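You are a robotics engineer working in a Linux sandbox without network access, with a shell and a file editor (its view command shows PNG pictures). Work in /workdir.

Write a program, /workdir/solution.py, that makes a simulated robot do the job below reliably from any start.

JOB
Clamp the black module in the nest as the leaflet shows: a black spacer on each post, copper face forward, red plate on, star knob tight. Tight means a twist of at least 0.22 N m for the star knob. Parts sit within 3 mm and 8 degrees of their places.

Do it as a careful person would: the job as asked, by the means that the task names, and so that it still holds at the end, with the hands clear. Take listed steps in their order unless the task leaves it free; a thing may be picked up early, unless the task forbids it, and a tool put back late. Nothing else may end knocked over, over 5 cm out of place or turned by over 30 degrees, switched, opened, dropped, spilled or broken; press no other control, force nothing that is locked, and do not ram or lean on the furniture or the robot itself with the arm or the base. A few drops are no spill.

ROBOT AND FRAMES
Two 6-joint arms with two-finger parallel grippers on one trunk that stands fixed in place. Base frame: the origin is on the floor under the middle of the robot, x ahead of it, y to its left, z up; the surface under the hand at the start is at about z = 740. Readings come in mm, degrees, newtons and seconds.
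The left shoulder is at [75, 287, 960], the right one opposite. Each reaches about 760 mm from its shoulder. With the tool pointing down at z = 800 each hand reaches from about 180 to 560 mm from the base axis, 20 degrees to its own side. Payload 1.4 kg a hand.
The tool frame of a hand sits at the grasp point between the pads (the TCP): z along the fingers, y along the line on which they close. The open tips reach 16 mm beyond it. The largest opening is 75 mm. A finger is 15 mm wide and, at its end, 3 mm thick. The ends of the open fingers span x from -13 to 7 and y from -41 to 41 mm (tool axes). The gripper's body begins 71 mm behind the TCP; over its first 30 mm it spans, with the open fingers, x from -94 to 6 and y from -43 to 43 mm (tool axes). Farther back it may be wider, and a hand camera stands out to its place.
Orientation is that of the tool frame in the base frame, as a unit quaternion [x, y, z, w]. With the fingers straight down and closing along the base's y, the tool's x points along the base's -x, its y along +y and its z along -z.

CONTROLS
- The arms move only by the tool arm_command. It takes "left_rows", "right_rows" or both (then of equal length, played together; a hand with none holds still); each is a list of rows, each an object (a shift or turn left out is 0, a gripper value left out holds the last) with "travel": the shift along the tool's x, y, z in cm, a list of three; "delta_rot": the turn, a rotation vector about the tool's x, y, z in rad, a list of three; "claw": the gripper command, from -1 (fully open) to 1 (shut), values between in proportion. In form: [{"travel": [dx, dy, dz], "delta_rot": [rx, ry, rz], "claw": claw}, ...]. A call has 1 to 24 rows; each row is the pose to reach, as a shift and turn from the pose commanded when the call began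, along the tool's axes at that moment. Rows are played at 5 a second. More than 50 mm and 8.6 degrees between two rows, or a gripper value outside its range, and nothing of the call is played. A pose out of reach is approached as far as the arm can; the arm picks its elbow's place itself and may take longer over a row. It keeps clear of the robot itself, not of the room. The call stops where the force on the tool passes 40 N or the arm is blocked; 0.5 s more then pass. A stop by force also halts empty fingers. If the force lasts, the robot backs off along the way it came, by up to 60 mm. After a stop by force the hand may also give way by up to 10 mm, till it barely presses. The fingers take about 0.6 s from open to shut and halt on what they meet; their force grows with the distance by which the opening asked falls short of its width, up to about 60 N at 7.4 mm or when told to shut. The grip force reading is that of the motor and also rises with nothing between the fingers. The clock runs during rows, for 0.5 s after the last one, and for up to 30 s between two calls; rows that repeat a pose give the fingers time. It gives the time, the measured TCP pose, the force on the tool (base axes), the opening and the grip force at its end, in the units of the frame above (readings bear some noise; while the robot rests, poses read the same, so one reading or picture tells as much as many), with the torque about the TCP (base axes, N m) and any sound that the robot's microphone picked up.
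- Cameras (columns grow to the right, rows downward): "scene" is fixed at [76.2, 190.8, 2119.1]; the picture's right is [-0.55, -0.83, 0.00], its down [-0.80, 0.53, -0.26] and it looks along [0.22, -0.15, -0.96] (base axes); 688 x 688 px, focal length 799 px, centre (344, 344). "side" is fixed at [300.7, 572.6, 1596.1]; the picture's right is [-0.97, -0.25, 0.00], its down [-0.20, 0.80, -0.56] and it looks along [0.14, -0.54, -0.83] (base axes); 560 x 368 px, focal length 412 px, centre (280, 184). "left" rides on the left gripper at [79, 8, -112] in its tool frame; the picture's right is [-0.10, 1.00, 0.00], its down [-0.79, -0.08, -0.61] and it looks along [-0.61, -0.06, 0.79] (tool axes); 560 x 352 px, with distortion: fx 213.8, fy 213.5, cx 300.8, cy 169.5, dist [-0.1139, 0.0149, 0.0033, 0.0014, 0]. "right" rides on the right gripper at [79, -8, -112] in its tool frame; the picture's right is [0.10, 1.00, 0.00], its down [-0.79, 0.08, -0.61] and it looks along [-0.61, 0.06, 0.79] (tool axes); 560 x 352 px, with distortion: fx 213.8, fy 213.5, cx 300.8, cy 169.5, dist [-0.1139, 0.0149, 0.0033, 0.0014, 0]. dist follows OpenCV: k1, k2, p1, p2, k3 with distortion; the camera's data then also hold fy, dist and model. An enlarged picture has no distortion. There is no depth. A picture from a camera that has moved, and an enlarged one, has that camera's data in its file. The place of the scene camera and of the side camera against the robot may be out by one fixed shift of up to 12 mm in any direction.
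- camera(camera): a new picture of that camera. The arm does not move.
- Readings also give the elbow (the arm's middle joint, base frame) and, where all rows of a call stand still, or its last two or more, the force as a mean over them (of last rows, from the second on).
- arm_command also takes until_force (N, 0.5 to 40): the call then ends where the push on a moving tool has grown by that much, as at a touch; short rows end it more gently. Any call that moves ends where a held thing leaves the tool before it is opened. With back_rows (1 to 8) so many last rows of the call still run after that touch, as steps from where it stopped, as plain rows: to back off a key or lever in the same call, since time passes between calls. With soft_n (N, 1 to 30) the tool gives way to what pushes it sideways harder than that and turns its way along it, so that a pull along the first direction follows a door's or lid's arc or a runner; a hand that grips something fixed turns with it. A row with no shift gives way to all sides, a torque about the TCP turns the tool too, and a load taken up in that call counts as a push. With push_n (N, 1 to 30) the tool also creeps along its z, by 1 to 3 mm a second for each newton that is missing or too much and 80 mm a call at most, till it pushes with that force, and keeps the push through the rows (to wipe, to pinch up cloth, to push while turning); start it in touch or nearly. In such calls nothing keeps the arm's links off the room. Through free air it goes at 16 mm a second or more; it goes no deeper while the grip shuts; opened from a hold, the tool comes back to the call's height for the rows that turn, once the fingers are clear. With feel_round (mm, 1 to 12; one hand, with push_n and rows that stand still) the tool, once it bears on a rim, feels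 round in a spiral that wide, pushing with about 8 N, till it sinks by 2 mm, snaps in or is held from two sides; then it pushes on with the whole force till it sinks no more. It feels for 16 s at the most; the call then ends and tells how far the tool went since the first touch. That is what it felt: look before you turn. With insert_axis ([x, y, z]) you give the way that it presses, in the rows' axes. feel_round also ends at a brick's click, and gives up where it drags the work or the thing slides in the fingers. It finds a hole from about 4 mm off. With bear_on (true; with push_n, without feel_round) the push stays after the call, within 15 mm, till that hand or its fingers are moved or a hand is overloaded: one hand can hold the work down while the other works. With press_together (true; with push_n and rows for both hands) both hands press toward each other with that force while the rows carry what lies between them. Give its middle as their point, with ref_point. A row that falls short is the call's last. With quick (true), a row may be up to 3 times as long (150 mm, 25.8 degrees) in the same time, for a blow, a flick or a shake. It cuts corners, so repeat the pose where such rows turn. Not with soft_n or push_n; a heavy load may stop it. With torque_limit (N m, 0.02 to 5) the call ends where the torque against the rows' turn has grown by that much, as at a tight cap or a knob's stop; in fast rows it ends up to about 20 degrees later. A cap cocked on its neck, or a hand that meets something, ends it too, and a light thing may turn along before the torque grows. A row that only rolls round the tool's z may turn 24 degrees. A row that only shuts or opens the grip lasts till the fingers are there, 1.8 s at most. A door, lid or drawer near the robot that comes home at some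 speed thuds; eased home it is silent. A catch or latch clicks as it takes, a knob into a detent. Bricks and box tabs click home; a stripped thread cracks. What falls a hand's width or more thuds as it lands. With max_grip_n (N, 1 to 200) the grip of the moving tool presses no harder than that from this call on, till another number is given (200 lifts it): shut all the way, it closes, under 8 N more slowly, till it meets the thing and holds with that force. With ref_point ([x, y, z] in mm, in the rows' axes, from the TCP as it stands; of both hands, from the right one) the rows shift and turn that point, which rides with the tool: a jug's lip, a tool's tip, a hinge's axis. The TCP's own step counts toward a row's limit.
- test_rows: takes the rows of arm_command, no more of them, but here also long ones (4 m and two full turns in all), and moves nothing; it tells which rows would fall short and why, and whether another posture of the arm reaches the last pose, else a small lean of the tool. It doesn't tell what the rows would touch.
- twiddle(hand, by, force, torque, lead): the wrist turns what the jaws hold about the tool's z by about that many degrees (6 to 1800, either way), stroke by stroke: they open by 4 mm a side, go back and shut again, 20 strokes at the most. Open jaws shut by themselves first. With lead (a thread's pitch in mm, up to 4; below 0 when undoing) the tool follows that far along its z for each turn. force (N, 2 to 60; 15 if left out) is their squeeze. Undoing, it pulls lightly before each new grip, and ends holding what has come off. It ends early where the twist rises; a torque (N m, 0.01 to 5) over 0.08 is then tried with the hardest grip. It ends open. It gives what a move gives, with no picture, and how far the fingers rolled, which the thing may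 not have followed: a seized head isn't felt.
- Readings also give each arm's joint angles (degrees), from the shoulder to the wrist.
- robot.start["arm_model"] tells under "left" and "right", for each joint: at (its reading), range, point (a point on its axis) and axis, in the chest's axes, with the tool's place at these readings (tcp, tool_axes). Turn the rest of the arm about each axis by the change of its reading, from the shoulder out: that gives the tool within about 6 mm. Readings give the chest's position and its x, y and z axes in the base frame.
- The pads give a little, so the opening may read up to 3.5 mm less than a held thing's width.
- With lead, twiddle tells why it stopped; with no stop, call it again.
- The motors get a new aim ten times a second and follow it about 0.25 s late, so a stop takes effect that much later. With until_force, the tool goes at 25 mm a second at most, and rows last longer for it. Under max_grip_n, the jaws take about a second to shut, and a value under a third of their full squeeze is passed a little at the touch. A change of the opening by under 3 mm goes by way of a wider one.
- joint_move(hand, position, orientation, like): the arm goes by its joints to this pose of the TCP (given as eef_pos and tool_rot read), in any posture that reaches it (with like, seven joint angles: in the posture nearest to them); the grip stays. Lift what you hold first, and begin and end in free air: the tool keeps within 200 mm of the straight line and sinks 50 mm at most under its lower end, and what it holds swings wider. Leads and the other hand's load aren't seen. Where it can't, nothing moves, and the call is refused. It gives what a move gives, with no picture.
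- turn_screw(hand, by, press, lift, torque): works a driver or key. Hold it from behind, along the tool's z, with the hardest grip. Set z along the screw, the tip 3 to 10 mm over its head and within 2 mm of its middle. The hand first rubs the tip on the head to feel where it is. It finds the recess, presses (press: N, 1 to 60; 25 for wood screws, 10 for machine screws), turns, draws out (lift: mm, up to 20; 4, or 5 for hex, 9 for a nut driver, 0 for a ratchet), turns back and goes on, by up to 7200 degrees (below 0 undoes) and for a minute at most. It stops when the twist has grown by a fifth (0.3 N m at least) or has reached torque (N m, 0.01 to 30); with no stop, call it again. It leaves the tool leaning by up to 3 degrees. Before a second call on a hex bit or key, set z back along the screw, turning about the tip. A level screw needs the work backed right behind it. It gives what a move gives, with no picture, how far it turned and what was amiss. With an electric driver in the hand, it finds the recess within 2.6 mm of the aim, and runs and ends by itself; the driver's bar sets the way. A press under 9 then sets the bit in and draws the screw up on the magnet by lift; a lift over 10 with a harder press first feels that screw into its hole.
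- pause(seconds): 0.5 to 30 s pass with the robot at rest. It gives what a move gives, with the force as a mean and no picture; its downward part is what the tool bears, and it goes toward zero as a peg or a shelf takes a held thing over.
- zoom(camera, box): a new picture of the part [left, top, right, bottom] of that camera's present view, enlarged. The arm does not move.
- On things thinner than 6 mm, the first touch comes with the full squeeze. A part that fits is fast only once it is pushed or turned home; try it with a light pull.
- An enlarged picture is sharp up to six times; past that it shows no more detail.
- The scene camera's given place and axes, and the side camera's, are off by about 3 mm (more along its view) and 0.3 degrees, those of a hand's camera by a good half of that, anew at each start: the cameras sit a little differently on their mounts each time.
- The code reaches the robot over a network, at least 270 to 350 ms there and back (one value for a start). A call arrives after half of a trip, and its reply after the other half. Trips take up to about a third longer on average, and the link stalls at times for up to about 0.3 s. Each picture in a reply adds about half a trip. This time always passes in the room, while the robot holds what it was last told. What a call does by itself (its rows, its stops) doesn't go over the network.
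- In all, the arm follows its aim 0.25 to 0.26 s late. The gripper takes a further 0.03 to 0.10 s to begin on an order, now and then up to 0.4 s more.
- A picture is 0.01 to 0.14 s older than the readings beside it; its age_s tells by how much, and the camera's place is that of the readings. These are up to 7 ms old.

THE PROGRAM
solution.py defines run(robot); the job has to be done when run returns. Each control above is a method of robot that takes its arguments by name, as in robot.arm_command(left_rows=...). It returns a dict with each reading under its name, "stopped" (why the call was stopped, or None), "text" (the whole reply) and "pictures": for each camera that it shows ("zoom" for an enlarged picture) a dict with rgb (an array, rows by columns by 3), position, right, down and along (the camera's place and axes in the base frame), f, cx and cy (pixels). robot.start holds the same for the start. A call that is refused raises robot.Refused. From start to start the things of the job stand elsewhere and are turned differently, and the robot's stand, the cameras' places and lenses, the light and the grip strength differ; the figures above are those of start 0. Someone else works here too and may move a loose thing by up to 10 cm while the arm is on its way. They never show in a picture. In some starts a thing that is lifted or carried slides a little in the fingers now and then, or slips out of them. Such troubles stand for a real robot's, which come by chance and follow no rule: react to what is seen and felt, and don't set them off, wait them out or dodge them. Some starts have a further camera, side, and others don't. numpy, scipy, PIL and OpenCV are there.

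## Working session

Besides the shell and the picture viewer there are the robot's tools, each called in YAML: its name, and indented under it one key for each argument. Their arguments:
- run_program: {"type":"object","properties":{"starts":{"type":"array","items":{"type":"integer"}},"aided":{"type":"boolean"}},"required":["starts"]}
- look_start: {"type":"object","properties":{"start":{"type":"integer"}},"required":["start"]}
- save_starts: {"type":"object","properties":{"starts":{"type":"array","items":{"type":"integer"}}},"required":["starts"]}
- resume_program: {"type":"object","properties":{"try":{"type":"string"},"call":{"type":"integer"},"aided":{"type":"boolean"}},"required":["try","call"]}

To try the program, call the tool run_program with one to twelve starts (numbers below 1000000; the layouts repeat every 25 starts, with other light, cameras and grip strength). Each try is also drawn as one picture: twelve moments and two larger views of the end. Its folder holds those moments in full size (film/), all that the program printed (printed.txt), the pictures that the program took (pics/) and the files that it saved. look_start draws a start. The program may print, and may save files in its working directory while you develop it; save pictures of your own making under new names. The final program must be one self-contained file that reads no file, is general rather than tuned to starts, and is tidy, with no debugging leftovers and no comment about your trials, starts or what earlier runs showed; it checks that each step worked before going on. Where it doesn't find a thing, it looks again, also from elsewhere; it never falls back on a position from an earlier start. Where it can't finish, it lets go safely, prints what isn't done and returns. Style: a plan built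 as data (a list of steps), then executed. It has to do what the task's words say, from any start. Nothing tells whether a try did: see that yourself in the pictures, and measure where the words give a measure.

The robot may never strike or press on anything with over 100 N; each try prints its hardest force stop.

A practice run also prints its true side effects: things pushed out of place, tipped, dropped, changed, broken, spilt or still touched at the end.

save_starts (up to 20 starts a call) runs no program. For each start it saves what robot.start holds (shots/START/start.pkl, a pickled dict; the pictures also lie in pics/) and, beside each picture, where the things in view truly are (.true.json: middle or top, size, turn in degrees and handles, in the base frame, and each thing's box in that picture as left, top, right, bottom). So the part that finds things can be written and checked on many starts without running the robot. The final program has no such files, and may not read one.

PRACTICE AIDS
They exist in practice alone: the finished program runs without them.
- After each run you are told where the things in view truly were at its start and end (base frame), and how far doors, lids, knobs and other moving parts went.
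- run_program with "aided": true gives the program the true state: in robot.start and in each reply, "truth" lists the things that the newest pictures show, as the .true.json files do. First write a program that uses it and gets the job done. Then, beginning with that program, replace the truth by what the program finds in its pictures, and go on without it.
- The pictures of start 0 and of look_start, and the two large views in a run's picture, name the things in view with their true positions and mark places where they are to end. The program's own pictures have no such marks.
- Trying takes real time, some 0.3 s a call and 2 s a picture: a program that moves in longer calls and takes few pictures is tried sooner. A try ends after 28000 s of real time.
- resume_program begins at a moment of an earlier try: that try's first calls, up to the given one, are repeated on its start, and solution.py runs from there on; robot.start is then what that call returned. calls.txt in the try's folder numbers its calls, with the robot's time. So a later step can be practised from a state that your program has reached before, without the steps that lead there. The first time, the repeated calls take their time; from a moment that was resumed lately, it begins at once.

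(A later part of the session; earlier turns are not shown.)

```bash
cd /workdir; cat src/50_bench.py
```

```text
# ---------------------------------------------------------------- what stands where

ASKEW = np.c_[np.r_[[(0, 0)], circle(0, 0, 13, 6), circle(0, 0, 28, 12)], np.zeros(19)]


class Thing:
    def __init__(self, kind, T, fixed=False):
        self.kind, self.T, self.fixed = kind, T, fixed
        self.surprises = 0

    def cage(self, margin, T=None):
        """Points that enclose it with a margin."""
        low, high = self.kind.corners.min(0) - margin, self.kind.corners.max(0) + margin
        return apply(self.T if T is None else T, list(itertools.product(*zip(low, high))))


def on_table(T):
    return upright(T[0, 3], T[1, 3], TABLE_Z, yaw_of(T))


def lengthwise(points):
    """A pose on the table in the middle of these points, with x along them and to the right."""
    along = np.linalg.eigh(np.cov(points[:, :2].T))[1][:, 1]
    return upright(*points.mean(0)[:2], TABLE_Z, np.arctan2(along[1], along[0]) % np.pi - np.pi)


def along_sight(view, kind, T, rise):
    """A pose that looks much the same in the view but lies higher by rise."""
    ray = apply(T, kind.middle) - view.T[:3, 3]
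    return shift(*ray * rise / ray[2]) @ T


def greenness(rgb):
    return (rgb[..., 1] - (rgb[..., 0] + rgb[..., 2]) / 2) / (rgb[..., 1] + 40)


def right_way_round(view, T, others):
    """A plate's pose or its half turn, whichever has the stud's hole where the picture shows no red."""
    def openness(turned):
        pixels = view.project(apply(turned, [(x, y, 3) for x, y in circle(*STUD, 1.5, 8)]))
        shown = view.inside(pixels) & (view.cast(pixels, others)[1] > apply(inv(view.T) @ turned, (0, 0, 0))[2] - 20)
        return ((greenness(view.sample(pixels[None])[0]) + 0.25).clip(-0.25, 0.25) * shown).sum()
    return max((T, T @ upright(0, 0, 0, np.pi)), key=openness)


class Chart:
    """A view laid flat on the table, which shows where the table is bare."""
    CELL = 2.0

    def __init__(self, view, hidden_by=()):
        self.view = view
        x, y = np.meshgrid(np.arange(180, 880, self.CELL), np.arange(-640, 640, self.CELL), indexing="ij")
        self.points = np.stack([x, y, np.full_like(x, TABLE_Z + 10)], -1)
        self.pixels = view.project(self.points)
        self.seen = view.inside(self.pixels, 2)
        self.seen[self.seen] = np.isinf(view.cast(self.pixels[self.seen], hidden_by)[1])
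        self.rgb = cv2.GaussianBlur(view.sample(self.pixels), (0, 0), 0.7)
        green = greenness(self.rgb)
        surely = self.seen & (green > 0.07) & (self.rgb[..., 1] > self.rgb[..., 2] * 1.08)
        if surely.sum() < 2000:
            raise Trouble("the green table is not in view")
        self.bare = (self.seen & (green > 0.5 * np.median(green[surely])) & (self.rgb[..., 1] > self.rgb[..., 2])
                     & (self.rgb[..., 1] > 0.45 * np.median(self.rgb[surely, 1])))
        self.plainly_bare = self.bare & (green > 0.7 * np.median(green[surely]))
        light = self.rgb.max(-1)
        self.dark = light < 0.4 * np.median(self.rgb[surely, 1])
        self.reddish = self.rgb[..., 0] > 1.3 * self.rgb[..., 1] + 5
        patches = label(binary_opening(self.bare, iterations=3))[0]
        table = patches == np.bincount(patches[patches > 0]).argmax()
        outline = cv2.convexHull(cv2.findNonZero(table.astype(np.uint8)))
        self.top = cv2.fillConvexPoly(np.zeros(x.shape, np.uint8), outline, 1) > 0

    def colours(self, scene):
        """The colour that a scene should give each cell."""
        colours = np.full(self.top.shape, GREEN)
        colours[self.top] = self.view.cast(self.pixels[self.top], scene)[0]
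        return colours

    def spots(self, scene):
        """A grid of places that lie at least 60 mm within what is plainly table, or covered by a scene."""
        covered = binary_dilation(self.colours(scene) != GREEN, iterations=6)
        ground = binary_fill_holes(binary_opening(self.plainly_bare | covered, iterations=2)) & self.top
        return self.points[::12, ::12][binary_erosion(ground, iterations=30)[::12, ::12]]

    def blobs(self, mask, least):
        """The patches of a mask with at least this area, largest first."""
        patches = label(binary_opening(mask & self.top & self.seen, iterations=2))[0]
        areas = np.bincount(patches.ravel())[1:] * self.CELL ** 2
        return [patches == i + 1 for i in np.argsort(-areas) if areas[i] >= least]


class Bench:
    """The things found so far and the room that they leave."""

    def __init__(self):
        self.things, self.nest, self.leaflet = [], None, None
        self.spots, self.fallen = np.zeros((0, 3)), {}

    def lose(self, thing, T):
        """Gives up a part that was last at pose T, and may have fallen anyhow."""
        self.things.remove(thing)
        self.fallen[thing.kind] = apply(T, thing.kind.middle)

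    def may_lie_askew(self, kind):
        return kind in self.fallen and kind in (MODULE, PLATE)

    def loose(self, kind):
        return [thing for thing in self.things if thing.kind is kind and not thing.fixed]

    def missing(self):
        return [kind for kind, count in NEEDED.items() if sum(thing.kind is kind for thing in self.things) < count]

    def scene(self, *but):
        return [(thing.kind.solids, thing.T) for thing in self.things if thing not in but]

    def room(self, points, *but):
        """The least distance (up to 40 mm) of each set of points from the things."""
        flat = np.ascontiguousarray(np.reshape(points, (-1, 3)).T)
        out = np.full(flat.shape[1], 40.0)
        for thing in self.things + [Thing(TRUNK, np.eye(4))]:
            if thing not in but:
                corners = apply(thing.T, thing.kind.corners)
                low, high = corners.min(0)[:, None] - 40, corners.max(0)[:, None] + 40
                near = np.flatnonzero(((flat > low) & (flat < high)).all(0))
                for solid in thing.kind.bulk if len(near) else ():
                    planes = solid.planes @ inv(thing.T)
                    out[near] = np.minimum(out[near], (planes[:, :3] @ flat[:, near] + planes[:, 3:]).max(0))
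        return out.reshape(points.shape[:-1]).min(-1)

    def bears(self, kind, T):
        """Whether a part could lie still at this pose: flat on the table, or else on another thing."""
        lowest = kind.heights(T).min() - TABLE_Z
        if tilt_of(T @ inv(kind.rest(T))) < 5 * DEG and abs(lowest) < 12:
            return self.room(apply(T, [kind.middle]), *self.loose(kind)) > 3
        points = apply(T, filled(kind.bulk, 8))
        now, lower = self.room(np.array([points, points - (0, 0, 12)]), *self.loose(kind))
        return lowest > -10 and now > -8 and lower < min(now, 4)

    def match(self, view, kind, guess, yaws, reach, others, askew=False):
        """The best fit of a kind that lies within reach (mm) of a guess, turned by one of the yaws (degrees)."""
        pixels = int(reach * view.f / max(apply(inv(view.T), guess[:3, 3])[2], 50)) + 2
        coarse = [(0, 0, yaw) for yaw in (yaws if kind.shows_yaw(guess) else [0])]
        fine = ASKEW if askew else coarse if kind is SPACER else [(0, 0, yaw) for yaw in (-3, -1.5, 0, 1.5, 3)]
        found = guess
        for turns, far in ((coarse, pixels), (fine, 8 + pixels // (2 if askew else 16))):
            found = sweep(view, kind.solids, [kind.turned(found, turn) for turn in turns], others, far)
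            found = along_sight(view, kind, found, apply(guess, kind.middle)[2] - apply(found, kind.middle)[2])
        if askew:
            return Fit([view], kind.solids, found, spread(10, 10), others, (16, 12, 8, 5, 3, 3))
        sigma = spread((8, 8, 2.5), (0.5, 0.5, 6 if kind.shows_yaw(guess) else 0.01))
        return Fit([view], kind.solids, found, sigma, others, axes=kind.footing(found))

    def locate(self, view, kind, guess, yaws, reach, others, trust=1.0):
        """The best match of a part, either way round, and how well the picture's colours agree with it.

        The way round that was guessed is kept unless the other matches more than trust times as well.
        """
        def scored(fit, weight):
            agrees = agreement(view, kind.solids, fit.T, others)
            return weight * fit.merit * agrees ** 4, fit, agrees

        ways = [(guess, trust)]
        if kind is MODULE or kind is KNOB and tilt_of(guess) > 1:
            ways.append((kind.turned(guess, (0, 0, 180)), 1.0))
        matches = [scored(self.match(view, kind, T, yaws, reach, others), weight) for T, weight in ways]
        if self.may_lie_askew(kind) and not any(fit.share > 0.9 and fit.count > 40 for _, fit, _ in matches):
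            for (T, weight), lowest in itertools.product(ways, TABLE_Z + np.arange(0, STUD_TOP, 12)):
                T = kind.footing(T) @ kind.rest(T)
                T = along_sight(view, kind, T, lowest - kind.heights(T).min())
                if self.room(apply(T, filled(kind.bulk, 12)), *self.loose(kind)) < reach / 2:
                    fit = self.match(view, kind, T, yaws, reach, others, askew=True)
                    matches += [scored(fit, 0.8 * weight)] * int(self.bears(kind, fit.T))
        _, fit, agrees = max(matches, key=lambda match: match[0])
        if kind is PLATE:
            fit = Fit([view], kind.solids, right_way_round(view, fit.T, others), spread(3, (0.5, 0.5, 2)), others)
        return fit, agrees

    def find_nest(self, chart, closer, hidden_by):
        """Finds the nest by its dark pocket, and the leaflet behind it."""
        blobs = [blob for blob in chart.blobs(chart.dark, 1500) if blob.sum() * chart.CELL ** 2 < 5000]
        for blob in sorted(blobs, key=lambda blob: chart.bare[binary_dilation(blob, iterations=4)].mean()):
            guess = lengthwise(chart.points[blob]) @ shift(y=18)
            view = closer(Thing(NEST, guess).cage(30))
            fit = self.match(view, NEST, guess, range(-6, 7, 4), 25, hidden_by)
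            if fit.share < 0.7:
                fit = Fit([view], NEST.solids, fit.T, spread(20, 4), hidden_by, (16, 10, 6, 3, 3))
            if fit.share > 0.6 and fit.count > 60:
                self.nest = Thing(NEST, on_table(fit.T), fixed=True)
                self.things.append(self.nest)
                fits = [self.match(chart.view, LEAFLET, self.nest.T @ shift(x, 85), range(-15, 16, 5), 45, self.scene())
                        for x in range(-160, 161, 80)]
                self.leaflet = Thing(LEAFLET, on_table(max(fits, key=lambda fit: fit.count).T), fixed=True)
                self.things.append(self.leaflet)
                return

    def identify(self, view, points, red):
        """The part that best explains these points of a chart, or None."""
        guess, others = lengthwise(points), self.scene()
        extent = np.linalg.norm(points - points.mean(0), axis=1).max()
        found = []
        for kind in [PLATE] if red else [SPACER, KNOB, MODULE]:
            fallen = kind in self.fallen and kind in self.missing()
            if kind.radius > 1.6 * extent + 4 and not (red or fallen) or self.fallen and kind not in self.missing():
                continue
            yaws = range(0, 60, 10) if kind is KNOB else range(-18, 19, 6)
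            reach = np.clip(extent - kind.radius, 0, 60) + 16
            if fallen:
                yaws, reach = range(-90, 90, 9), reach + kind.radius / 2
            for rest in kind.rests if fallen else kind.rests[:1]:
                fit, agrees = self.locate(view, kind, guess @ rest, yaws, reach, others)
                T = kind.settled(fit.T)
                if fit.share > (0.65 if fallen else 0.5) and fit.count >= 12 and agrees > 0.8 and self.bears(kind, T):
                    found.append((fit.merit * agrees ** 4, Thing(kind, T)))
        return max(found, key=lambda item: item[0])[1] if found else None

    def survey(self, view, closer, hidden_by=()):
        """Adds the things that a view shows on the table; closer gives an enlarged view of some points."""
        chart = Chart(view, hidden_by)
        if self.nest is None:
            self.find_nest(chart, closer, hidden_by)
        if self.nest is None:
            return
        if not len(self.spots):
            self.spots = chart.spots(self.scene())
            note("spots", len(self.spots), self.spots.min(0, initial=1e4), self.spots.max(0, initial=-1e4))
        for thing in [thing for thing in self.things if not thing.fixed]:
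            shown = (chart.colours([(thing.kind.solids, thing.T)]) != GREEN) & chart.seen
            if shown.any() and chart.bare[shown].mean() > 0.5:
                self.things.remove(thing)
        across, behind, _ = np.moveaxis(apply(inv(self.leaflet.T), chart.points), -1, 0)
        done = behind > np.where(np.abs(across) < 213, 60, 200)
        for _ in range(14):
            expected = chart.colours(self.scene())
            known = binary_dilation(expected != GREEN, iterations=3)
            if any(map(self.may_lie_askew, self.missing())):
                known &= ~(chart.reddish & (expected <= BLACK) | chart.dark & (expected <= GREY))
            blobs = [blob for blob in chart.blobs(~chart.bare & ~known & ~done, 110)
                     if (chart.bare | known)[binary_dilation(blob, iterations=4) & ~blob].mean() > 0.5]
            if not blobs or self.fallen and not self.missing():
                return
            falls = [self.fallen[kind] for kind in self.missing() if kind in self.fallen]
            blob = min(blobs, key=lambda blob: norm(chart.points[blob].mean(0) - falls[0]) if falls else 0)
            points, red = chart.points[blob], np.median(greenness(chart.rgb[blob])) < -0.35
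            margin = 50 if falls else 25
            enlarged = closer(np.r_[points + (margin, margin, 30), points - (margin, margin, 10)])
            thing = self.identify(enlarged, points, red)
            if thing is not None:
                self.things.append(thing)
            else:
                done |= blob
```

```bash
cd /workdir; cat src/10_geometry.py src/20_shapes.py src/25_parts.py
```

```text
"""Clamps the black module in the nest: four spacers, the module, the red plate and the star knob.

The parts are found by fitting their shapes to the pictures. Each arm learns its own errors from views
of the nest, and every pick and insertion is then steered and checked by the camera on the hand.
"""
import itertools
from collections import namedtuple
from contextlib import suppress

import cv2
import numpy as np
from scipy.ndimage import binary_dilation, binary_erosion, binary_fill_holes, binary_opening, label, maximum_filter
from scipy.optimize import least_squares
from scipy.spatial import ConvexHull
from scipy.spatial.transform import Rotation

DEG = np.pi / 180
TABLE_Z = 740.0


class Trouble(Exception):
    """A step did not work; the text says what was seen or felt."""


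# ---------------------------------------------------------------- poses (4 x 4, mm)

def rot(vector):
    return cv2.Rodrigues(np.asarray(vector, float))[0]


def rotvec(R):
    return Rotation.from_matrix(R).as_rotvec()


def pose(R=np.eye(3), t=(0, 0, 0)):
    T = np.eye(4)
    T[:3, :3], T[:3, 3] = R, t
    return T


def shift(x=0.0, y=0.0, z=0.0):
    return pose(t=(x, y, z))


def upright(x, y, z, yaw):
    return pose(rot([0, 0, yaw]), (x, y, z))


def inv(T):
    return pose(T[:3, :3].T, -T[:3, :3].T @ T[:3, 3])


def apply(T, points):
    return np.asarray(points, float) @ T[:3, :3].T + T[:3, 3]


def nudge(six):
    """The pose with this shift and rotation vector."""
    return pose(rot(six[3:]), six[:3])


def between(A, B):
    """Shift and rotation vector from pose A to pose B, in A's axes."""
    D = inv(A) @ B
    return np.r_[D[:3, 3], rotvec(D[:3, :3])]


def adjoint(T):
    """Turns a small nudge in the axes of pose T into the same nudge in the axes that T is given in."""
    R = T[:3, :3]
    return np.block([[R, np.cross(T[:3, 3], R.T).T], [np.zeros((3, 3)), R]])


def yaw_of(T):
    return np.arctan2(T[1, 0] - T[0, 1], T[0, 0] + T[1, 1])


def tilt_of(T):
    return np.arccos(np.clip(T[2, 2], -1, 1))


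def norm(v):
    return float(np.linalg.norm(v))


def spread(mm, degrees):
    """Standard deviations of a pose; each argument is one number or three."""
    return np.r_[np.broadcast_to(mm, 3), np.broadcast_to(degrees, 3) * DEG].astype(float)


# ---------------------------------------------------------------- shapes

GREEN, GREY, BLACK, YELLOW, RED, WHITE, COPPER, UNKNOWN = range(8)
TYPICAL_RGB = np.array([[100, 140, 110], [120, 124, 120], [10, 10, 10], [140, 140, 20],
                        [160, 35, 25], [190, 192, 188], [130, 75, 35], [0, 0, 0]], float)


class Solid:
    """A convex piece of one colour, perhaps with round holes (x, y, radius) along z."""

    def __init__(self, points, colour, holes=(), traced=True):
        points = np.asarray(points, float)
        hull = ConvexHull(points)
        self.planes = np.unique(hull.equations.round(6), axis=0)
        self.colour, self.holes, self.points = colour, holes, points[hull.vertices]
        self.middle = (points.min(0) + points.max(0)) / 2
        self.radius = np.linalg.norm(points - self.middle, axis=1).max()
        edges = [points[np.delete(hull.simplices[i], k)]
                 for i, near in enumerate(hull.neighbors) for k, j in enumerate(near)
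                 if i < j and hull.equations[i, :3] @ hull.equations[j, :3] < 0.9999]
        for x, y, radius in holes:
            for z in (points[:, 2].min(), points[:, 2].max()):
                rim = np.array([(u, v, z) for u, v in circle(x, y, radius, 16)])
                edges += list(np.stack([rim, np.roll(rim, 1, 0)], 1))
        self.edges = np.array(edges if traced else np.zeros((0, 2, 3)))

    def moved(self, T):
        """A copy at another pose, without its holes."""
        return Solid(apply(T, self.points), self.colour)

    def depth(self, eye, rays):
        """How far along each ray from the eye the solid begins (inf where it is missed)."""
        out = np.full(len(rays), np.inf)
        to = self.middle - eye
        near = np.flatnonzero(to @ to - (rays @ to) ** 2 / np.einsum("nc,nc->n", rays, rays) < self.radius ** 2)
        if not len(near):
            return out
        slope = self.planes[:, :3] @ rays[near].T + 1e-12
        cut = -(self.planes[:, :3] @ eye + self.planes[:, 3])[:, None] / slope
        enter = np.where(slope < 0, cut, -1e9).max(0)
        leave = np.where(slope > 0, cut, 1e9).min(0)
        hit = (enter < leave) & (enter > 0)
        for x, y, radius in self.holes:
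            off = [np.linalg.norm(eye[:2] + rays[near, :2] * t[:, None] - (x, y), axis=1)
                   for t in (enter, leave)]
            hit &= np.maximum(*off) > radius
        out[near[hit]] = enter[hit]
        return out


def circle(x, y, radius, count=24):
    angles = np.arange(count) * 2 * np.pi / count
    radius = radius * (1 + (np.pi / count) ** 2 / 3)
    return np.c_[x + radius * np.cos(angles), y + radius * np.sin(angles)]


def prism(outline, z0, z1, colour, **more):
    return Solid([(x, y, z) for x, y in outline for z in (z0, z1)], colour, **more)


def box(xs, ys, zs, colour, bevel=0.0, **more):
    corners = np.array(list(itertools.product(xs, ys, zs)), float)
    inward = bevel * np.sign(corners.mean(0) - corners)
    points = np.concatenate([corners + inward * (1 - axis) for axis in np.eye(3)])
    return Solid(np.unique(points, axis=0), colour, **more)


def filled(solids, spacing):
    """Points spread through some solids."""
    pairs = [pair for solid in solids for pair in itertools.combinations(solid.points, 2)]
    points = np.concatenate([np.linspace(a, b, 2 + int(norm(a - b) / spacing)) for a, b in pairs])
    return points[np.unique((points / spacing).round(), axis=0, return_index=True)[1]]


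# ---------------------------------------------------------------- the things of the job
# Each has its origin under its middle. The nest's x runs along it and its y to the back;
# a part has the nest's axes once it is in place.

DECK = 36.0
POSTS = [(x, y) for y in (29.0, -29.0) for x in (-65.0, 65.0)]
POST_TOP = DECK + 27.5
STUD, STUD_TOP = (0.0, 18.0), DECK + 39.5
POCKET = (0.0, -18.0, 10.0)
PLATE_TOP = DECK + 22
THREAD_LENGTH, PITCH = 6.7, 1.25


class Kind:
    """What a thing looks like (solids), the room it takes (bulk), its symmetry (period) and its weight (N).

    Its rests are its poses on level ground: upright, and after each of its falls (rotation vectors in degrees).
    Let go within steady degrees of a rest, it comes to that rest.
    """

    def __init__(self, name, solids, bulk, period=2 * np.pi, weight=0.0, falls=(), steady=4):
        self.name, self.solids, self.bulk, self.period = name, solids, bulk, period
        self.weight, self.steady = weight, steady * DEG
        self.corners = np.concatenate([s.points for s in bulk])
        self.height = self.corners[:, 2].max()
        self.radius = np.linalg.norm(self.corners[:, :2], axis=1).max()
        self.middle = np.array([0, 0, self.height / 2])
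        self.rests = [np.eye(4)] + [self.grounded(fall) for fall in falls]

    def grounded(self, degrees):
        """The pose in which it touches level ground when turned by this rotation vector."""
        R = rot(np.multiply(degrees, DEG))
        return pose(R, -np.r_[(R @ self.middle)[:2], (self.corners @ R[2]).min()])

    def shows_yaw(self, T):
        return self.period > 0 or tilt_of(T) > 0.1

    def rest(self, T):
        """The rest that a pose comes nearest to."""
        return max(self.rests, key=lambda rest: rest[2, :3] @ T[2, :3])

    def footing(self, T):
        """The level pose of the ground under a thing at pose T."""
        ground = T @ inv(self.rest(T))
        return upright(*ground[:3, 3], yaw_of(ground))

    def levelled(self, T):
        """A measured pose made level, unless it is clearly askew."""
        return self.footing(T) @ self.rest(T) if tilt_of(T @ inv(self.rest(T))) < self.steady else T

    def settled(self, T):
        """A measured pose set on the table, unless it clearly lies on something else."""
        T = self.levelled(T)
        above = self.heights(T).min() - TABLE_Z
        return shift(z=-above) @ T if above < 12 else T

    def heights(self, T):
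        return apply(T, self.corners)[:, 2]

    def turned(self, T, degrees):
        """A pose turned about the thing's middle by a rotation vector in the base's axes."""
        R, middle = rot(np.multiply(degrees, DEG)), apply(T, self.middle)
        return pose(R, middle - R @ middle) @ T


def nest_kind():
    def pin(x, y, radius, top):
        rings = ((radius, DECK), (radius, top - 3), (radius - 1.2, top))
        return Solid([(u, v, z) for r, z in rings for u, v in circle(x, y, r, 12)], GREY)

    pins = [pin(x, y, 3, POST_TOP) for x, y in POSTS] + [pin(*STUD, 4, STUD_TOP)]
    solids = [box((-100, 100), (-54.9, 54.9), (7.2, 7.3), GREY), box((-78, 78), (-44.6, 44), (7.3, DECK), GREY),
              box((-50.7, 50.7), (-33.6, -2.5), (DECK - 1, DECK + 0.02), BLACK),
              box((-55, 55), (-44.7, -43.6), (16.5, 28.4), YELLOW)]
    walls = [box(xs, ys, (0, DECK), GREY) for xs, ys in (((-78, -49), (-44, 44)), ((49, 78), (-44, 44)),
                                                        ((-78, 78), (-44.6, -32)), ((-78, 78), (-4, 44)))]
    return Kind("nest", solids + pins, [box((-100, 100), (-55, 55), (0, 8), GREY)] + walls + pins)


def leaflet_kind():
    def board(y0, y1, z0, z1, colour, half=210):
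        return Solid([(x, y + z * 0.51, z) for x in (-half, half) for y in (y0, y1) for z in (z0, z1)], colour)

    solids = [board(0, 2, 0, 100, WHITE), board(0, 2, 100, 265, UNKNOWN), box((-210, 210), (3, 193), (0, 3), UNKNOWN)]
    bulk = [board(-2, 12, 0, 265, UNKNOWN, 215), board(0, 200, 0, 265, UNKNOWN, 170),
            box((-212, 212), (0, 195), (0, 4), UNKNOWN)]
    return Kind("leaflet", solids, bulk)


def module_kind():
    solids = [box((-45, 45), (-8.5, 10.3), (0, 41.75), BLACK, bevel=0.9),
              box((-41.2, 41.2), (-7, 8.2), (40, 41.9), WHITE),
              box((31.65, 45.1), (-9.4, -2.5), (8, 41.85), WHITE),
              box((-44.7, 31.9), (-9.35, -8.3), (35.9, 41.3), WHITE),
              box((-45.05, 31.55), (-9.4, -8.4), (2.9, 35.9), COPPER)]
    falls = [(180, 0, 0), (90, 0, 0), (-90, 0, 0), (0, 90, 0), (0, -90, 0)]
    return Kind("module", solids, [box((-45, 45), (-10, 10), (0, 42), BLACK)], weight=0.55, falls=falls)


def plate_kind():
    holes = [(x, y, 4) for x, y in POSTS] + [(*STUD, 5)]
    solids = [box((-78, 78), (-39.9, 39.9), (0, 6), RED, holes=holes), box((-30, 30), (-15, -5), (6, 21), RED)]
    return Kind("plate", solids, solids, weight=1.8)


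def knob_kind():
    lobe = np.array([(20.1, 1.5), (18.6, 3.9), (12.8, 7.4)])
    lobe = np.r_[lobe, lobe * (1, -1)]
    lobes = [prism(np.r_[lobe, -lobe] @ rot([0, 0, k * np.pi / 3])[:2, :2].T, 22, 34, BLACK) for k in range(3)]
    shank = prism(circle(0, 0, 10.3), 3.5, 22, BLACK)
    solids = lobes + [shank, prism(circle(0, 0, 10.3), 0, 3.5, UNKNOWN)]
    bulk = [prism(circle(0, 0, 10.3, 8), 0, 22, BLACK), prism(circle(0, 0, 19, 12), 22, 34, BLACK)]
    return Kind("knob", solids, bulk, np.pi / 3, weight=0.25, falls=[(70, 0, 0), (90, 0, 0)])


NEST, LEAFLET, MODULE, PLATE, KNOB = nest_kind(), leaflet_kind(), module_kind(), plate_kind(), knob_kind()
SPACER = Kind("spacer", [prism(circle(0, 0, 11, 32), 0, 15.8, BLACK)], [prism(circle(0, 0, 11, 12), 0, 16, BLACK)],
              period=0.0, falls=[(90, 0, 0)], steady=40)
TRUNK = Kind("trunk", [], [box((-100, 163), (-600, 600), (600, 893), UNKNOWN)])
NEEDED = {NEST: 1, SPACER: 4, MODULE: 1, PLATE: 1, KNOB: 1}


def fingers(gap, colour=BLACK, pad=0.0):
    """The two fingers in the tool frame, grown by pad."""
    tip = [(5.2, 0, 16), (5.2, 2.6, 16), (-5.5, 0, 16), (-5.5, 2.6, 16), (5.7, 0, 14.5), (5.7, 3, 14.5), (-14.2, 0, 6)]
    middle = list(itertools.product((5.6, -28.2), (0.35, 7.6), (-11.2,)))
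    root = list(itertools.product((6, -75), (5.4, 24.3), (-52,)))
    grow = pad * np.r_[np.eye(3), -np.eye(3)]
    pieces = [(np.array(points)[:, None] + grow).reshape(-1, 3) + (0, gap / 2, 0)
              for points in (tip + middle, middle + root)]
    return [Solid(points * (1, side, 1), colour) for side in (-1, 1) for points in pieces]
```

```bash
cd /workdir; cat src/30_vision.py src/40_arm.py
```

```text
# ---------------------------------------------------------------- fitting shapes to pictures

class View:
    """An undistorted picture and the pose of its camera."""

    def __init__(self, picture, T=None):
        self.rgb = np.asarray(picture["rgb"], np.float32)
        self.f, self.centre = float(picture["f"]), np.array([picture["cx"], picture["cy"]], float)
        self.size = np.array(self.rgb.shape[1::-1])
        axes = np.array([picture["right"], picture["down"], picture["along"]], float).T
        self.given = pose(Rotation.from_matrix(axes).as_matrix(), picture["position"])
        self.T = self.given if T is None else T

    def project(self, points):
        local = apply(inv(self.T), points)
        return self.centre + self.f * local[..., :2] / np.maximum(local[..., 2:], 1e-3)

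    def rays(self, pixels):
        flat = (np.asarray(pixels, float) - self.centre) / self.f
        return np.concatenate([flat, np.ones_like(flat[..., :1])], -1) @ self.T[:3, :3].T

    def inside(self, pixels, margin=0):
        return ((pixels > margin) & (pixels < self.size - margin)).all(-1)

    def sample(self, pixels, image=None):
        grid = (np.asarray(pixels) - 0.5).astype(np.float32)
        flat = grid.reshape(-1, grid.shape[-2], 2)
        out = cv2.remap(self.rgb if image is None else image, flat[..., 0], flat[..., 1],
                        cv2.INTER_LINEAR, borderMode=cv2.BORDER_REPLICATE)
        return out.reshape(grid.shape[:-1] + out.shape[2:])

    def cast(self, pixels, scene):
        """Colour, depth and solid that each pixel should show; a scene lists (solids, pose)."""
        rays, eye = self.rays(pixels), self.T[:3, 3]
        colour, depth = np.full(len(rays), GREEN), np.full(len(rays), np.inf)
        owner = np.full(len(rays), -1)
        count = 0
        for solids, T in scene:
            local_eye, local_rays = apply(inv(T), eye), rays @ T[:3, :3]
            for solid in solids:
                d = solid.depth(local_eye, local_rays)
                nearer = d < depth
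                colour[nearer], depth[nearer], owner[nearer] = solid.colour, d[nearer], count
                count += 1
        return colour, depth, owner


def chroma(rgb):
    total = rgb[..., :1] + rgb[..., 1:2] + rgb[..., 2:]
    return (rgb - total / 3) / (total + 30)


def edge_keys(colour_a, colour_b):
    """Weights on (log brightness, chroma) that make the step from colour a to b about +1."""
    step = chroma(TYPICAL_RGB[colour_b]) - chroma(TYPICAL_RGB[colour_a])
    keys = np.c_[np.zeros(len(step)), step / np.maximum((step ** 2).sum(1, keepdims=True), 1e-9)]
    dark = (colour_a == BLACK) | (colour_b == BLACK)
    keys[dark] = 0
    keys[dark, 0] = np.where(colour_a[dark] == BLACK, 1, -1)
    return keys


def features(rgb):
    light = np.maximum(np.maximum(rgb[..., :1], rgb[..., 1:2]), rgb[..., 2:])
    return np.concatenate([np.log(light + 25), chroma(rgb)], -1)


class Outline:
    """Points on the edges of a body where a view should show a change of colour."""

    def __init__(self, view, solids, T, others, spacing=5.0, margin=4.0):
        ends = np.concatenate([s.edges for s in solids])
        owner = np.concatenate([[i] * len(s.edges) for i, s in enumerate(solids)])
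        ahead = (apply(inv(view.T) @ T, ends)[..., 2] > 20).all(1)
        ends, owner = ends[ahead], owner[ahead]
        drawn = view.project(apply(T, ends))
        length = np.linalg.norm(drawn[:, 1] - drawn[:, 0], axis=1)
        total = np.r_[0, np.cumsum(np.minimum(length, 800))]
        marks = np.arange(spacing / 2, total[-1], spacing)
        edge = np.searchsorted(total, marks) - 1
        part = ((marks - total[edge]) / np.diff(total)[edge])[:, None]
        points = ends[edge, 0] * (1 - part) + ends[edge, 1] * part
        along = (drawn[edge, 1] - drawn[edge, 0]) / length[edge, None]
        pixels = view.project(apply(T, points))
        keep = view.inside(pixels, margin)
        points, along, pixels, owner = points[keep], along[keep], pixels[keep], owner[edge][keep]
        normals = along[:, ::-1] * (1, -1)
        probes = pixels[:, None] + normals[:, None] * np.array([-margin, -0.3, 0.3, margin])[:, None]
        colour, depth, seen = (a.reshape(-1, 4) for a in view.cast(probes.reshape(-1, 2), [(solids, T)] + list(others)))
        own_depth = apply(inv(view.T) @ T, points)[:, 2]
        keep = ((seen[:, 1] == owner) != (seen[:, 2] == owner)) & (depth[:, 1:3].min(1) > own_depth - 4)
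        keep &= (colour[:, 0] == colour[:, 1]) & (colour[:, 2] == colour[:, 3]) & (colour[:, 1] != colour[:, 2])
        keep &= (colour != UNKNOWN).all(1) & ~np.isin(colour, (GREY, WHITE)).all(1)
        self.view, self.points, self.normals = view, points[keep], normals[keep]
        self.colours = colour[keep, 1:3]
        self.keys = edge_keys(*self.colours.T)
        self.owner = owner[keep]

    def measure(self, T, reach):
        """How far (px) the picture's edge lies from each point, and its strength."""
        steps = np.arange(-reach - 4, reach + 5)
        pixels = self.view.project(apply(T, self.points))
        line = pixels[:, None] + self.normals[:, None] * steps[:, None]
        along = self.normals[:, None, ::-1] * (1.5, -1.5)
        rgb = sum(self.view.sample(line + k * along) for k in (-1, 0, 1)) / 3
        level = np.einsum("nkc,nc->nk", features(rgb), self.keys)
        rise = (level[:, 4:] + level[:, 3:-1] - level[:, 1:-3] - level[:, :-4])[:, 2:-2] / 2
        peak = rise >= maximum_filter(rise, (1, 3))
        merit = np.minimum(rise, 0.6) * peak * (1 - 0.4 * np.abs(steps[4:-4]) / reach)
        best, rows = merit.argmax(1), np.arange(len(rgb))
        window = rgb[rows[:, None], best[:, None] + np.arange(1, 8)]
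        change = np.diff(window, axis=1)
        slope = np.maximum(np.einsum("nkc,nc->nk", change, change[:, 1:-1].sum(1)), 0) ** 2 + 1e-9
        offset = steps[4:-4][best] + slope @ (np.arange(6) - 2.5) / slope.sum(1)
        return offset, (rise * peak)[rows, best]

    def slopes(self, T):
        """Pixels that each point moves across its edge for a nudge of the body."""
        M = inv(self.view.T) @ T
        local = apply(M, self.points)
        across = np.c_[self.normals, -(self.normals * local[:, :2]).sum(1) / local[:, 2]]
        across = (across * self.view.f / local[:, 2:]) @ M[:3, :3]
        return np.c_[across, np.cross(self.points, across)]


class Fit:
    """A body's pose, refined until its edges match the views; sigma is the guess's spread, in the given axes."""

    def __init__(self, views, solids, guess, sigma, others=(), reaches=(12, 6, 3, 3), axes=None, start=None):
        self.T = guess if start is None else start
        root = (np.eye(6) if axes is None else adjoint(inv(axes) @ guess)) / sigma[:, None]
        belief = root.T @ root
        for reach in reaches:
            self.outlines = [o for o in (Outline(v, solids, self.T, others) for v in views) if len(o.points)]
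            if not self.outlines:
                self.share, self.count, self.merit = 0.0, 0, 0.0
                return
            offset, strength = map(np.concatenate, zip(*(o.measure(self.T, reach) for o in self.outlines)))
            J = np.concatenate([o.slopes(self.T) for o in self.outlines])
            trust = np.clip((strength - 0.15) / 0.3, 0, 1)
            step, prior = np.zeros(6), between(guess, self.T)
            for scale in np.geomspace(reach, max(0.6, reach / 6), 8):
                weight = trust / (1 + ((offset - J @ step) / scale) ** 2) ** 2 / (2.5 * scale) ** 2
                step = np.linalg.solve((J.T * weight) @ J + belief, (J.T * weight) @ offset - belief @ prior)
            self.T = self.T @ nudge(step)
        self.good = (np.abs(offset - J @ step) < 1.5) & (strength > 0.25)
        self.count, self.share = int(self.good.sum()), float(self.good.mean())
        self.merit = np.sqrt(self.count) * self.share ** 2


def sweep(view, solids, guesses, others=(), reach=40):
    """Of the guessed poses, each slid across the picture by up to reach px, the best match."""
    cell = int(np.ceil(reach / 22))
    small = cv2.resize(view.rgb, None, fx=1 / cell, fy=1 / cell, interpolation=cv2.INTER_AREA)
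    far = reach // cell
    slopes = np.concatenate(np.gradient(cv2.GaussianBlur(features(small), (0, 0), 1.0) * 3, axis=(1, 0)), -1)
    slopes = np.pad(slopes.astype(np.float32), ((far, far + 2), (far, far + 2), (0, 0)))
    best = (-1.0, guesses[0])
    for T in guesses:
        outline = Outline(view, solids, T, others, spacing=3.0 * cell + 3, margin=2.0)
        if len(outline.points) < 8:
            continue
        corners = (view.project(apply(T, outline.points)) / cell).astype(int)
        keys = np.c_[outline.keys * outline.normals[:, :1], outline.keys * outline.normals[:, 1:]].astype(np.float32)
        score = sum(np.clip(slopes[v:v + 2 * far + 1, u:u + 2 * far + 1] @ key, -0.2, 0.6)
                    for (u, v), key in zip(corners, keys)) / (len(keys) + 4) / 0.6
        if score.max() > best[0]:
            slide = (np.array(np.unravel_index(score.argmax(), score.shape))[::-1] - far) * cell
            depth = apply(inv(view.T) @ T, outline.points.mean(0))[2]
            best = (float(score.max()), shift(*view.T[:3, :2] @ slide * depth / view.f) @ T)
    return best[1]


def agreement(view, solids, T, others=()):
    """The share of a body's pixels that are dark where it is black and red where it is red, and only there."""
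    drawn = view.project(apply(T, np.concatenate([solid.points for solid in solids])))
    grid = np.stack(np.meshgrid(*np.linspace(drawn.min(0) - 8, drawn.max(0) + 8, 70).T), -1).reshape(-1, 2)
    grid = grid[view.inside(grid)]
    if len(grid) < 100:
        return 0.0
    colour, _, owner = view.cast(grid, [(solids, T)] + list(others))
    rgb = view.sample(grid)
    light = rgb.max(-1)
    own, around = (owner >= 0) & (owner < len(solids)) & (colour != UNKNOWN), ~np.isin(colour, (BLACK, UNKNOWN))
    if own.sum() < 20 or around.sum() < 20:
        return 0.0
    light, red = light / np.median(light[around] + 1), rgb[:, 0] > 2.2 * rgb[:, 1] + 10
    right = np.select([colour == BLACK, colour == RED, colour == COPPER],
                      [(light < 0.5) & ~red, red, (light > 0.5) | red], (light > 0.25) & ~red)
    return float(right[own].mean())


# ---------------------------------------------------------------- cameras and arms

JOINTS, AXES = [0, 1, 3, 4, 5, 6], [2, 1, 1, 1, 0, 2]
FRICTION = np.array([0.19, 0.75, 0.42, 0.32, 0.31, 0.27]) * DEG
STIFFNESS = np.array([80.0, 80.0, 80.0, 11.0, 11.0, 11.0])
FLEX = np.array([0, 0.05, 0.2, 0.3, 0.6, 0]) * DEG
DOWN = np.diag([-1.0, 1.0, -1.0])
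EMPTY = 3.0
LEAST_BEND = 8 * DEG


def pointing(yaw, tilt):
    """Tool axes with the fingers down, leaning away from the hand's camera by tilt."""
    return rot([0, 0, yaw]) @ rot([0, -tilt, 0]) @ DOWN


def eased(count):
    """Fractions of a way that begin and end gently."""
    return (1 - np.cos(np.linspace(0, np.pi, count + 1)[1:])) / 2


class Camera:
    def __init__(self, robot, name):
        self.robot, self.name = robot, name
        picture = robot.start["pictures"][name]
        self.whole = View(picture)
        self.k1, self.k2 = np.asarray(picture.get("dist", (0, 0)))[:2]

    def picture(self, points=None, T=None):
        """A view enlarged to hold the points, for a camera at pose T; with no points, all of it."""
        size = self.whole.size
        middle, half = size / 2, size / 2
        if points is not None:
            local = apply(inv(self.whole.T if T is None else T), points)
            flat = np.clip(local[:, :2] / np.maximum(local[:, 2:], 10), -1.5, 1.5)
            square = (flat ** 2).sum(1, keepdims=True)
            pixels = self.whole.centre + self.whole.f * flat * (1 + self.k1 * square + self.k2 * square ** 2)
            half = size / 2 * np.clip((np.ptp(pixels, axis=0) / size).max(), 1 / 6, 1)
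            middle = np.clip((pixels.min(0) + pixels.max(0)) / 2, half, size - half)
        corners = np.r_[middle - half, middle + half].round().astype(int).tolist()
        return View(self.robot.zoom(camera=self.name, box=corners)["pictures"]["zoom"])


class Chain:
    """Closed-form kinematics of an arm, from the robot's description of it."""

    def __init__(self, model, chest):
        point, axis = np.array(model["point"])[JOINTS] + chest, np.array(model["axis"])[JOINTS]
        tool = pose(Rotation.from_matrix(np.transpose(model["tool_axes"])).as_matrix(), np.add(model["tcp"], chest))
        wrist = point[4] + axis[4] * ((point[5] - point[4]) @ axis[4])
        self.base = np.r_[point[0, :2], point[1, 2]]
        self.offset = norm(np.cross(point[1] - self.base, axis[1]))
        self.links = np.linalg.norm(np.cross(np.diff(np.r_[point[1:4], [wrist]], axis=0), axis[1]), axis=1)
        self.links[2] = norm(np.cross(point[3] - wrist, axis[4]))
        self.wrist = apply(inv(tool), wrist)
        now = self.joints(tool)
        sense = np.sign([frame[:3, k] @ way for frame, k, way in zip(self.frames(now), AXES, axis)])
        room = (np.array(model["range"]) - np.array(model["at"])[:, None])[JOINTS] * DEG
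        self.range = np.sort(now[:, None] + sense[:, None] * room, axis=1)

    def joints(self, T):
        """Joint angles for tool poses (any leading shape); a straight elbow where out of reach."""
        x, z = T[..., :3, 0], T[..., :3, 2]
        wrist = T[..., :3, :3] @ self.wrist + T[..., :3, 3] - self.base
        turn = np.arctan2(wrist[..., 1], wrist[..., 0])
        side = np.stack([-np.sin(turn), np.cos(turn), 0 * turn], -1)
        hand = np.arctan2(z[..., 0] * np.cos(turn) + z[..., 1] * np.sin(turn), z[..., 2]) % (2 * np.pi)
        upper, fore, last = self.links
        out = np.hypot(wrist[..., 0], wrist[..., 1]) - self.offset - last * np.sin(hand)
        up = wrist[..., 2] - last * np.cos(hand)
        span = out ** 2 + up ** 2
        elbow = np.arccos(np.clip((span - upper ** 2 - fore ** 2) / (2 * upper * fore), -1, 1))
        shoulder = np.arctan2(out, up) - np.arctan2(fore * np.sin(elbow), upper + fore * np.cos(elbow))
        pivot = np.cross(side, z)
        roll = np.arctan2((np.cross(pivot, x) * z).sum(-1), (pivot * x).sum(-1))
        swing = -np.arcsin(np.clip((z * side).sum(-1), -1, 1))
        return np.stack([turn, shoulder, elbow, hand - shoulder - elbow, swing, roll], -1)

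    def frames(self, q):
        """The frame after each joint; the last one is the tool's."""
        steps = [self.base, (self.offset, 0, 0)] + [(0, 0, length) for length in self.links] + [(0, 0, 0)]
        frames = [np.eye(4)]
        for step, axis, angle in zip(steps, np.eye(3)[AXES], q):
            frames.append(frames[-1] @ pose(rot(axis * angle), step))
        return frames[1:] + [frames[-1] @ shift(*-self.wrist)]

    def tool(self, q):
        return self.frames(q)[-1]

    def load(self, q):
        """The torque of the arm's weight about each joint, in N m."""
        frames = self.frames(q)
        weights = [(2, 12.0, frames[2][:3, 3]), (3, 8.0, frames[3][:3, 3]), (4, 6.0, frames[4][:3, 3]),
                   (5, 7.0, apply(frames[6], (-40, 0, -95)))]
        torque = np.zeros(6)
        for joint, axis in ((1, 1), (2, 1), (3, 1), (4, 0)):
            lever = sum(weight * (at - frames[joint][:3, 3]) for beyond, weight, at in weights if beyond > joint)
            torque[joint] = (lever[0] * frames[joint][1, axis] - lever[1] * frames[joint][0, axis]) / 1000
        return torque

    def slack(self, q):
        """Degrees to the nearest limit of any joint or to a straight elbow."""
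        limits = np.minimum(q - self.range[:, 0], self.range[:, 1] - q).min(-1)
        return np.minimum(limits, 0.75 * (q[..., 2] - 6 * DEG)) / DEG


class Arm:
    """One arm, steered by where its tool truly is rather than by where it is read."""

    def __init__(self, robot, name):
        self.robot, self.name = robot, name
        self.chain = Chain(robot.start["arm_model"][name], np.array(robot.start["chest position"]))
        self.camera = Camera(robot, name)
        self.errors = np.r_[np.zeros(9), FLEX]
        self.sightings, self.failed_at = [], []
        self.held, self.grip, self.first_grip, self.shut = None, np.eye(4), np.eye(4), False
        self.read(robot.start)
        self.forget_command()
        self.given_mount = inv(self.chain.tool(self.q)) @ self.camera.whole.T
        self.mount = self.given_mount

    def read(self, reply):
        rotation = Rotation.from_quat(reply[self.name + "_tool_rot"]).as_matrix()
        self.q = self.chain.joints(pose(rotation, reply[self.name + "_eef_pos"]))
        self.gap = float(reply[self.name + "_finger_gap"])
        self.force, self.moment = np.array(reply[self.name + "_wrist_force"]), np.array(reply[self.name + "_moment"])

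    def forget_command(self):
        """Takes the readings for the command, which is only roughly right until the next jump."""
        self.command, self.asked, self.command_known = self.q.copy(), self.chain.tool(self.q), False

    def truly(self, q, errors=None):
        """The tool's true pose at these readings; errors are a shift, joint offsets and flex."""
        errors = self.errors if errors is None else errors
        return shift(*errors[:3]) @ self.chain.tool(q + errors[3:9] + errors[9:] * self.chain.load(q))

    @property
    def T(self):
        return self.truly(self.q)

    def roughly(self, T):
        """Readings for many true poses, with the flex of a middling posture."""
        return self.chain.joints(shift(*-self.errors[:3]) @ T) - self.errors[3:9] - self.errors[9:] * (0, 9, 4, 0, 0, 0)

    def readings(self, T):
        q = self.roughly(T)
        return q + self.errors[9:] * ((0, 9, 4, 0, 0, 0) - self.chain.load(q))

    def calibrate(self):
        """Fits the arm's errors to its sightings (readings, each with the camera's true pose) and drops a stray one."""
        usual, sigma = np.r_[np.zeros(9), FLEX], np.r_[10, 10, 10, np.full(6, 2 * DEG), FLEX * 0.6 + 1e-6]

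        def misses(scaled):
            errors = usual + scaled * sigma
            off = [between(self.truly(q, errors), T @ inv(self.mount)) / spread(1, 0.3) for q, T in self.sightings]
            return np.concatenate(off + [scaled])

        self.errors = usual + sigma * least_squares(misses, (self.errors - usual) / sigma, loss="soft_l1", f_scale=2).x
        misfits = [norm(between(self.truly(q), T @ inv(self.mount))[:3]) for q, T in self.sightings]
        note("misfits", np.array(misfits))
        if len(misfits) > 4 and max(misfits) > 7:
            del self.sightings[np.argmax(misfits)]
            self.calibrate()

    def look(self, points=None):
        view = self.camera.picture(points, self.T @ self.mount)
        self.q = self.chain.joints(view.given @ inv(self.given_mount))
        view.T = self.T @ self.mount
        return view

    def bearing(self, command):
        """The tool pose to ask for, so that the held part's weight draws the soft joints to this command."""
        if self.held is not None:
            frames = self.chain.frames(command)
            middle, weight = (frames[-1] @ self.grip)[:3, 3], (0, 0, -self.held.kind.weight)
            torque = [np.cross(middle - F[:3, 3], weight) @ F[:3, axis] / 1000 for F, axis in zip(frames, AXES)]
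            command = command - torque / STIFFNESS
        return self.chain.tool(command)

    def play(self, commands, gaps=None, **options):
        """Runs through these joint commands and openings."""
        gaps = [None] * len(commands) if gaps is None else np.broadcast_to(gaps, len(commands))
        steps, last = [], self.command
        for command, gap in zip(commands, gaps):
            command = command + np.array([0, -0.5, 1, -0.5, 0, 0]) * max(LEAST_BEND - command[2], 0)
            way = between(self.chain.tool(last), self.chain.tool(command))
            count = 1 + int(max(norm(way[:3]) / 36, norm(way[3:]) / (7.4 * DEG)))
            steps += [(last + (command - last) * (i + 1) / count, gap) for i in range(count)]
            last = command
        for first in range(0, len(steps), 24):
            rows = []
            for command, gap in steps[first:first + 24]:
                way = between(self.asked, self.bearing(command))
                rows.append({"travel": (way[:3] / 10).tolist(), "delta_rot": way[3:].tolist()})
                if gap is not None:
                    rows[-1]["claw"], self.shut = float(np.clip(1 - gap / 37.5, -1, 1)), gap == 0
            reply = self.robot.arm_command(**{self.name + "_rows": rows}, **options)
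            self.read(reply)
            self.command, self.asked = command, self.bearing(command)
            if reply["stopped"]:
                self.forget_command()
                raise Trouble(f"the {self.name} arm {reply['stopped']}")
            if "out of reach" in reply["text"]:
                short = norm(between(self.chain.tool(self.q), self.asked)[:3])
                note("SHORT", short)
                self.forget_command()
                if short > 20:
                    raise Trouble(f"the {self.name} arm falls short of its aim")
            if self.held is not None and self.gap < EMPTY:
                raise Trouble(f"the {self.held.kind.name} has slipped out")

    def jump(self, q):
        """Goes by the joints to these readings, which also settles what is commanded."""
        T = self.chain.tool(q)
        self.read(self.robot.joint_move(hand=self.name, position=T[:3, 3].tolist(),
                                        orientation=Rotation.from_matrix(T[:3, :3]).as_quat().tolist()))
        self.command, self.asked, self.command_known = q, T, True

    def leading(self, path):
        """Commands that run ahead of a path of readings by the joints' friction."""
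        lead, at, commands = self.command - self.q, self.q, []
        short = np.abs(np.subtract(path, at)).max(0) < 2 * DEG
        proven = np.clip(lead, -2.5 * FRICTION, 2.5 * FRICTION) * short
        for q in path:
            moves, way = np.abs(q - at) > 0.06 * DEG, np.sign(q - at)
            lead = np.where(moves, way * np.where(proven * way > 0.8 * FRICTION, proven * way, FRICTION), lead)
            at = np.where(moves, q, at)
            commands.append(at + lead)
        return commands

    def follow(self, poses, gaps=None, **options):
        self.play(self.leading([self.readings(T) for T in poses]), gaps, **options)

    def line(self, goal, step=15.0, gap=None):
        """Moves the tool straight to a true pose, at about step mm a row."""
        start = self.T
        way = between(start, goal)
        count = 1 + int(max(norm(way[:3]) / step, norm(way[3:]) / (5 * DEG)) + 0.7)
        self.follow([start @ nudge(way * part) for part in eased(count)], gap)

    def reach(self, goal, tolerance, step=8.0):
        for _ in range(2):
            if norm(self.T[:3, 3] - goal[:3, 3]) > tolerance:
                self.line(goal, step)

    def trim(self, point, goal):
        """Brings a point of the tool over its goal with the wrist alone, shaking off its friction."""
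        def misses(q):
            T = self.truly(q)
            return np.r_[(apply(T, point) - apply(goal, point))[:2], rotvec(T[:3, :3] @ goal[:3, :3].T)[2] / DEG]

        command, shake = self.q.copy(), np.r_[0, 0, 0, 1.8 * FRICTION[3:]]
        for _ in range(3):
            now = misses(self.q)
            if norm(now) < 0.7:
                return
            slopes = np.transpose([(misses(self.q + 1e-4 * np.eye(6)[i]) - now) / 1e-4 for i in (3, 4, 5)])
            command = command - np.r_[0, 0, 0, np.linalg.solve(slopes, now)]
            self.play([command + shake * size for size in (1, -0.9, 0.8, -0.7, 0.6, -0.5, 0.4, -0.3, 0)])

    def wiggle(self, size):
        """Circles with the wrist about what is commanded, in a spiral of up to size degrees."""
        phase = np.arange(1, 21) * np.pi / 3.5
        swing = np.c_[np.zeros((20, 3)), np.cos(phase), np.sin(phase), 1.5 * np.sin(phase * 0.6)]
        self.play(list(self.command + swing * np.linspace(0.5, 1, 20)[:, None] * size * DEG) + [self.command])

    def open(self, gap):
        """Opens the fingers after taking all push off them."""
        self.play([self.q] * 4, [None, (self.gap + gap) / 2, gap, gap])
```

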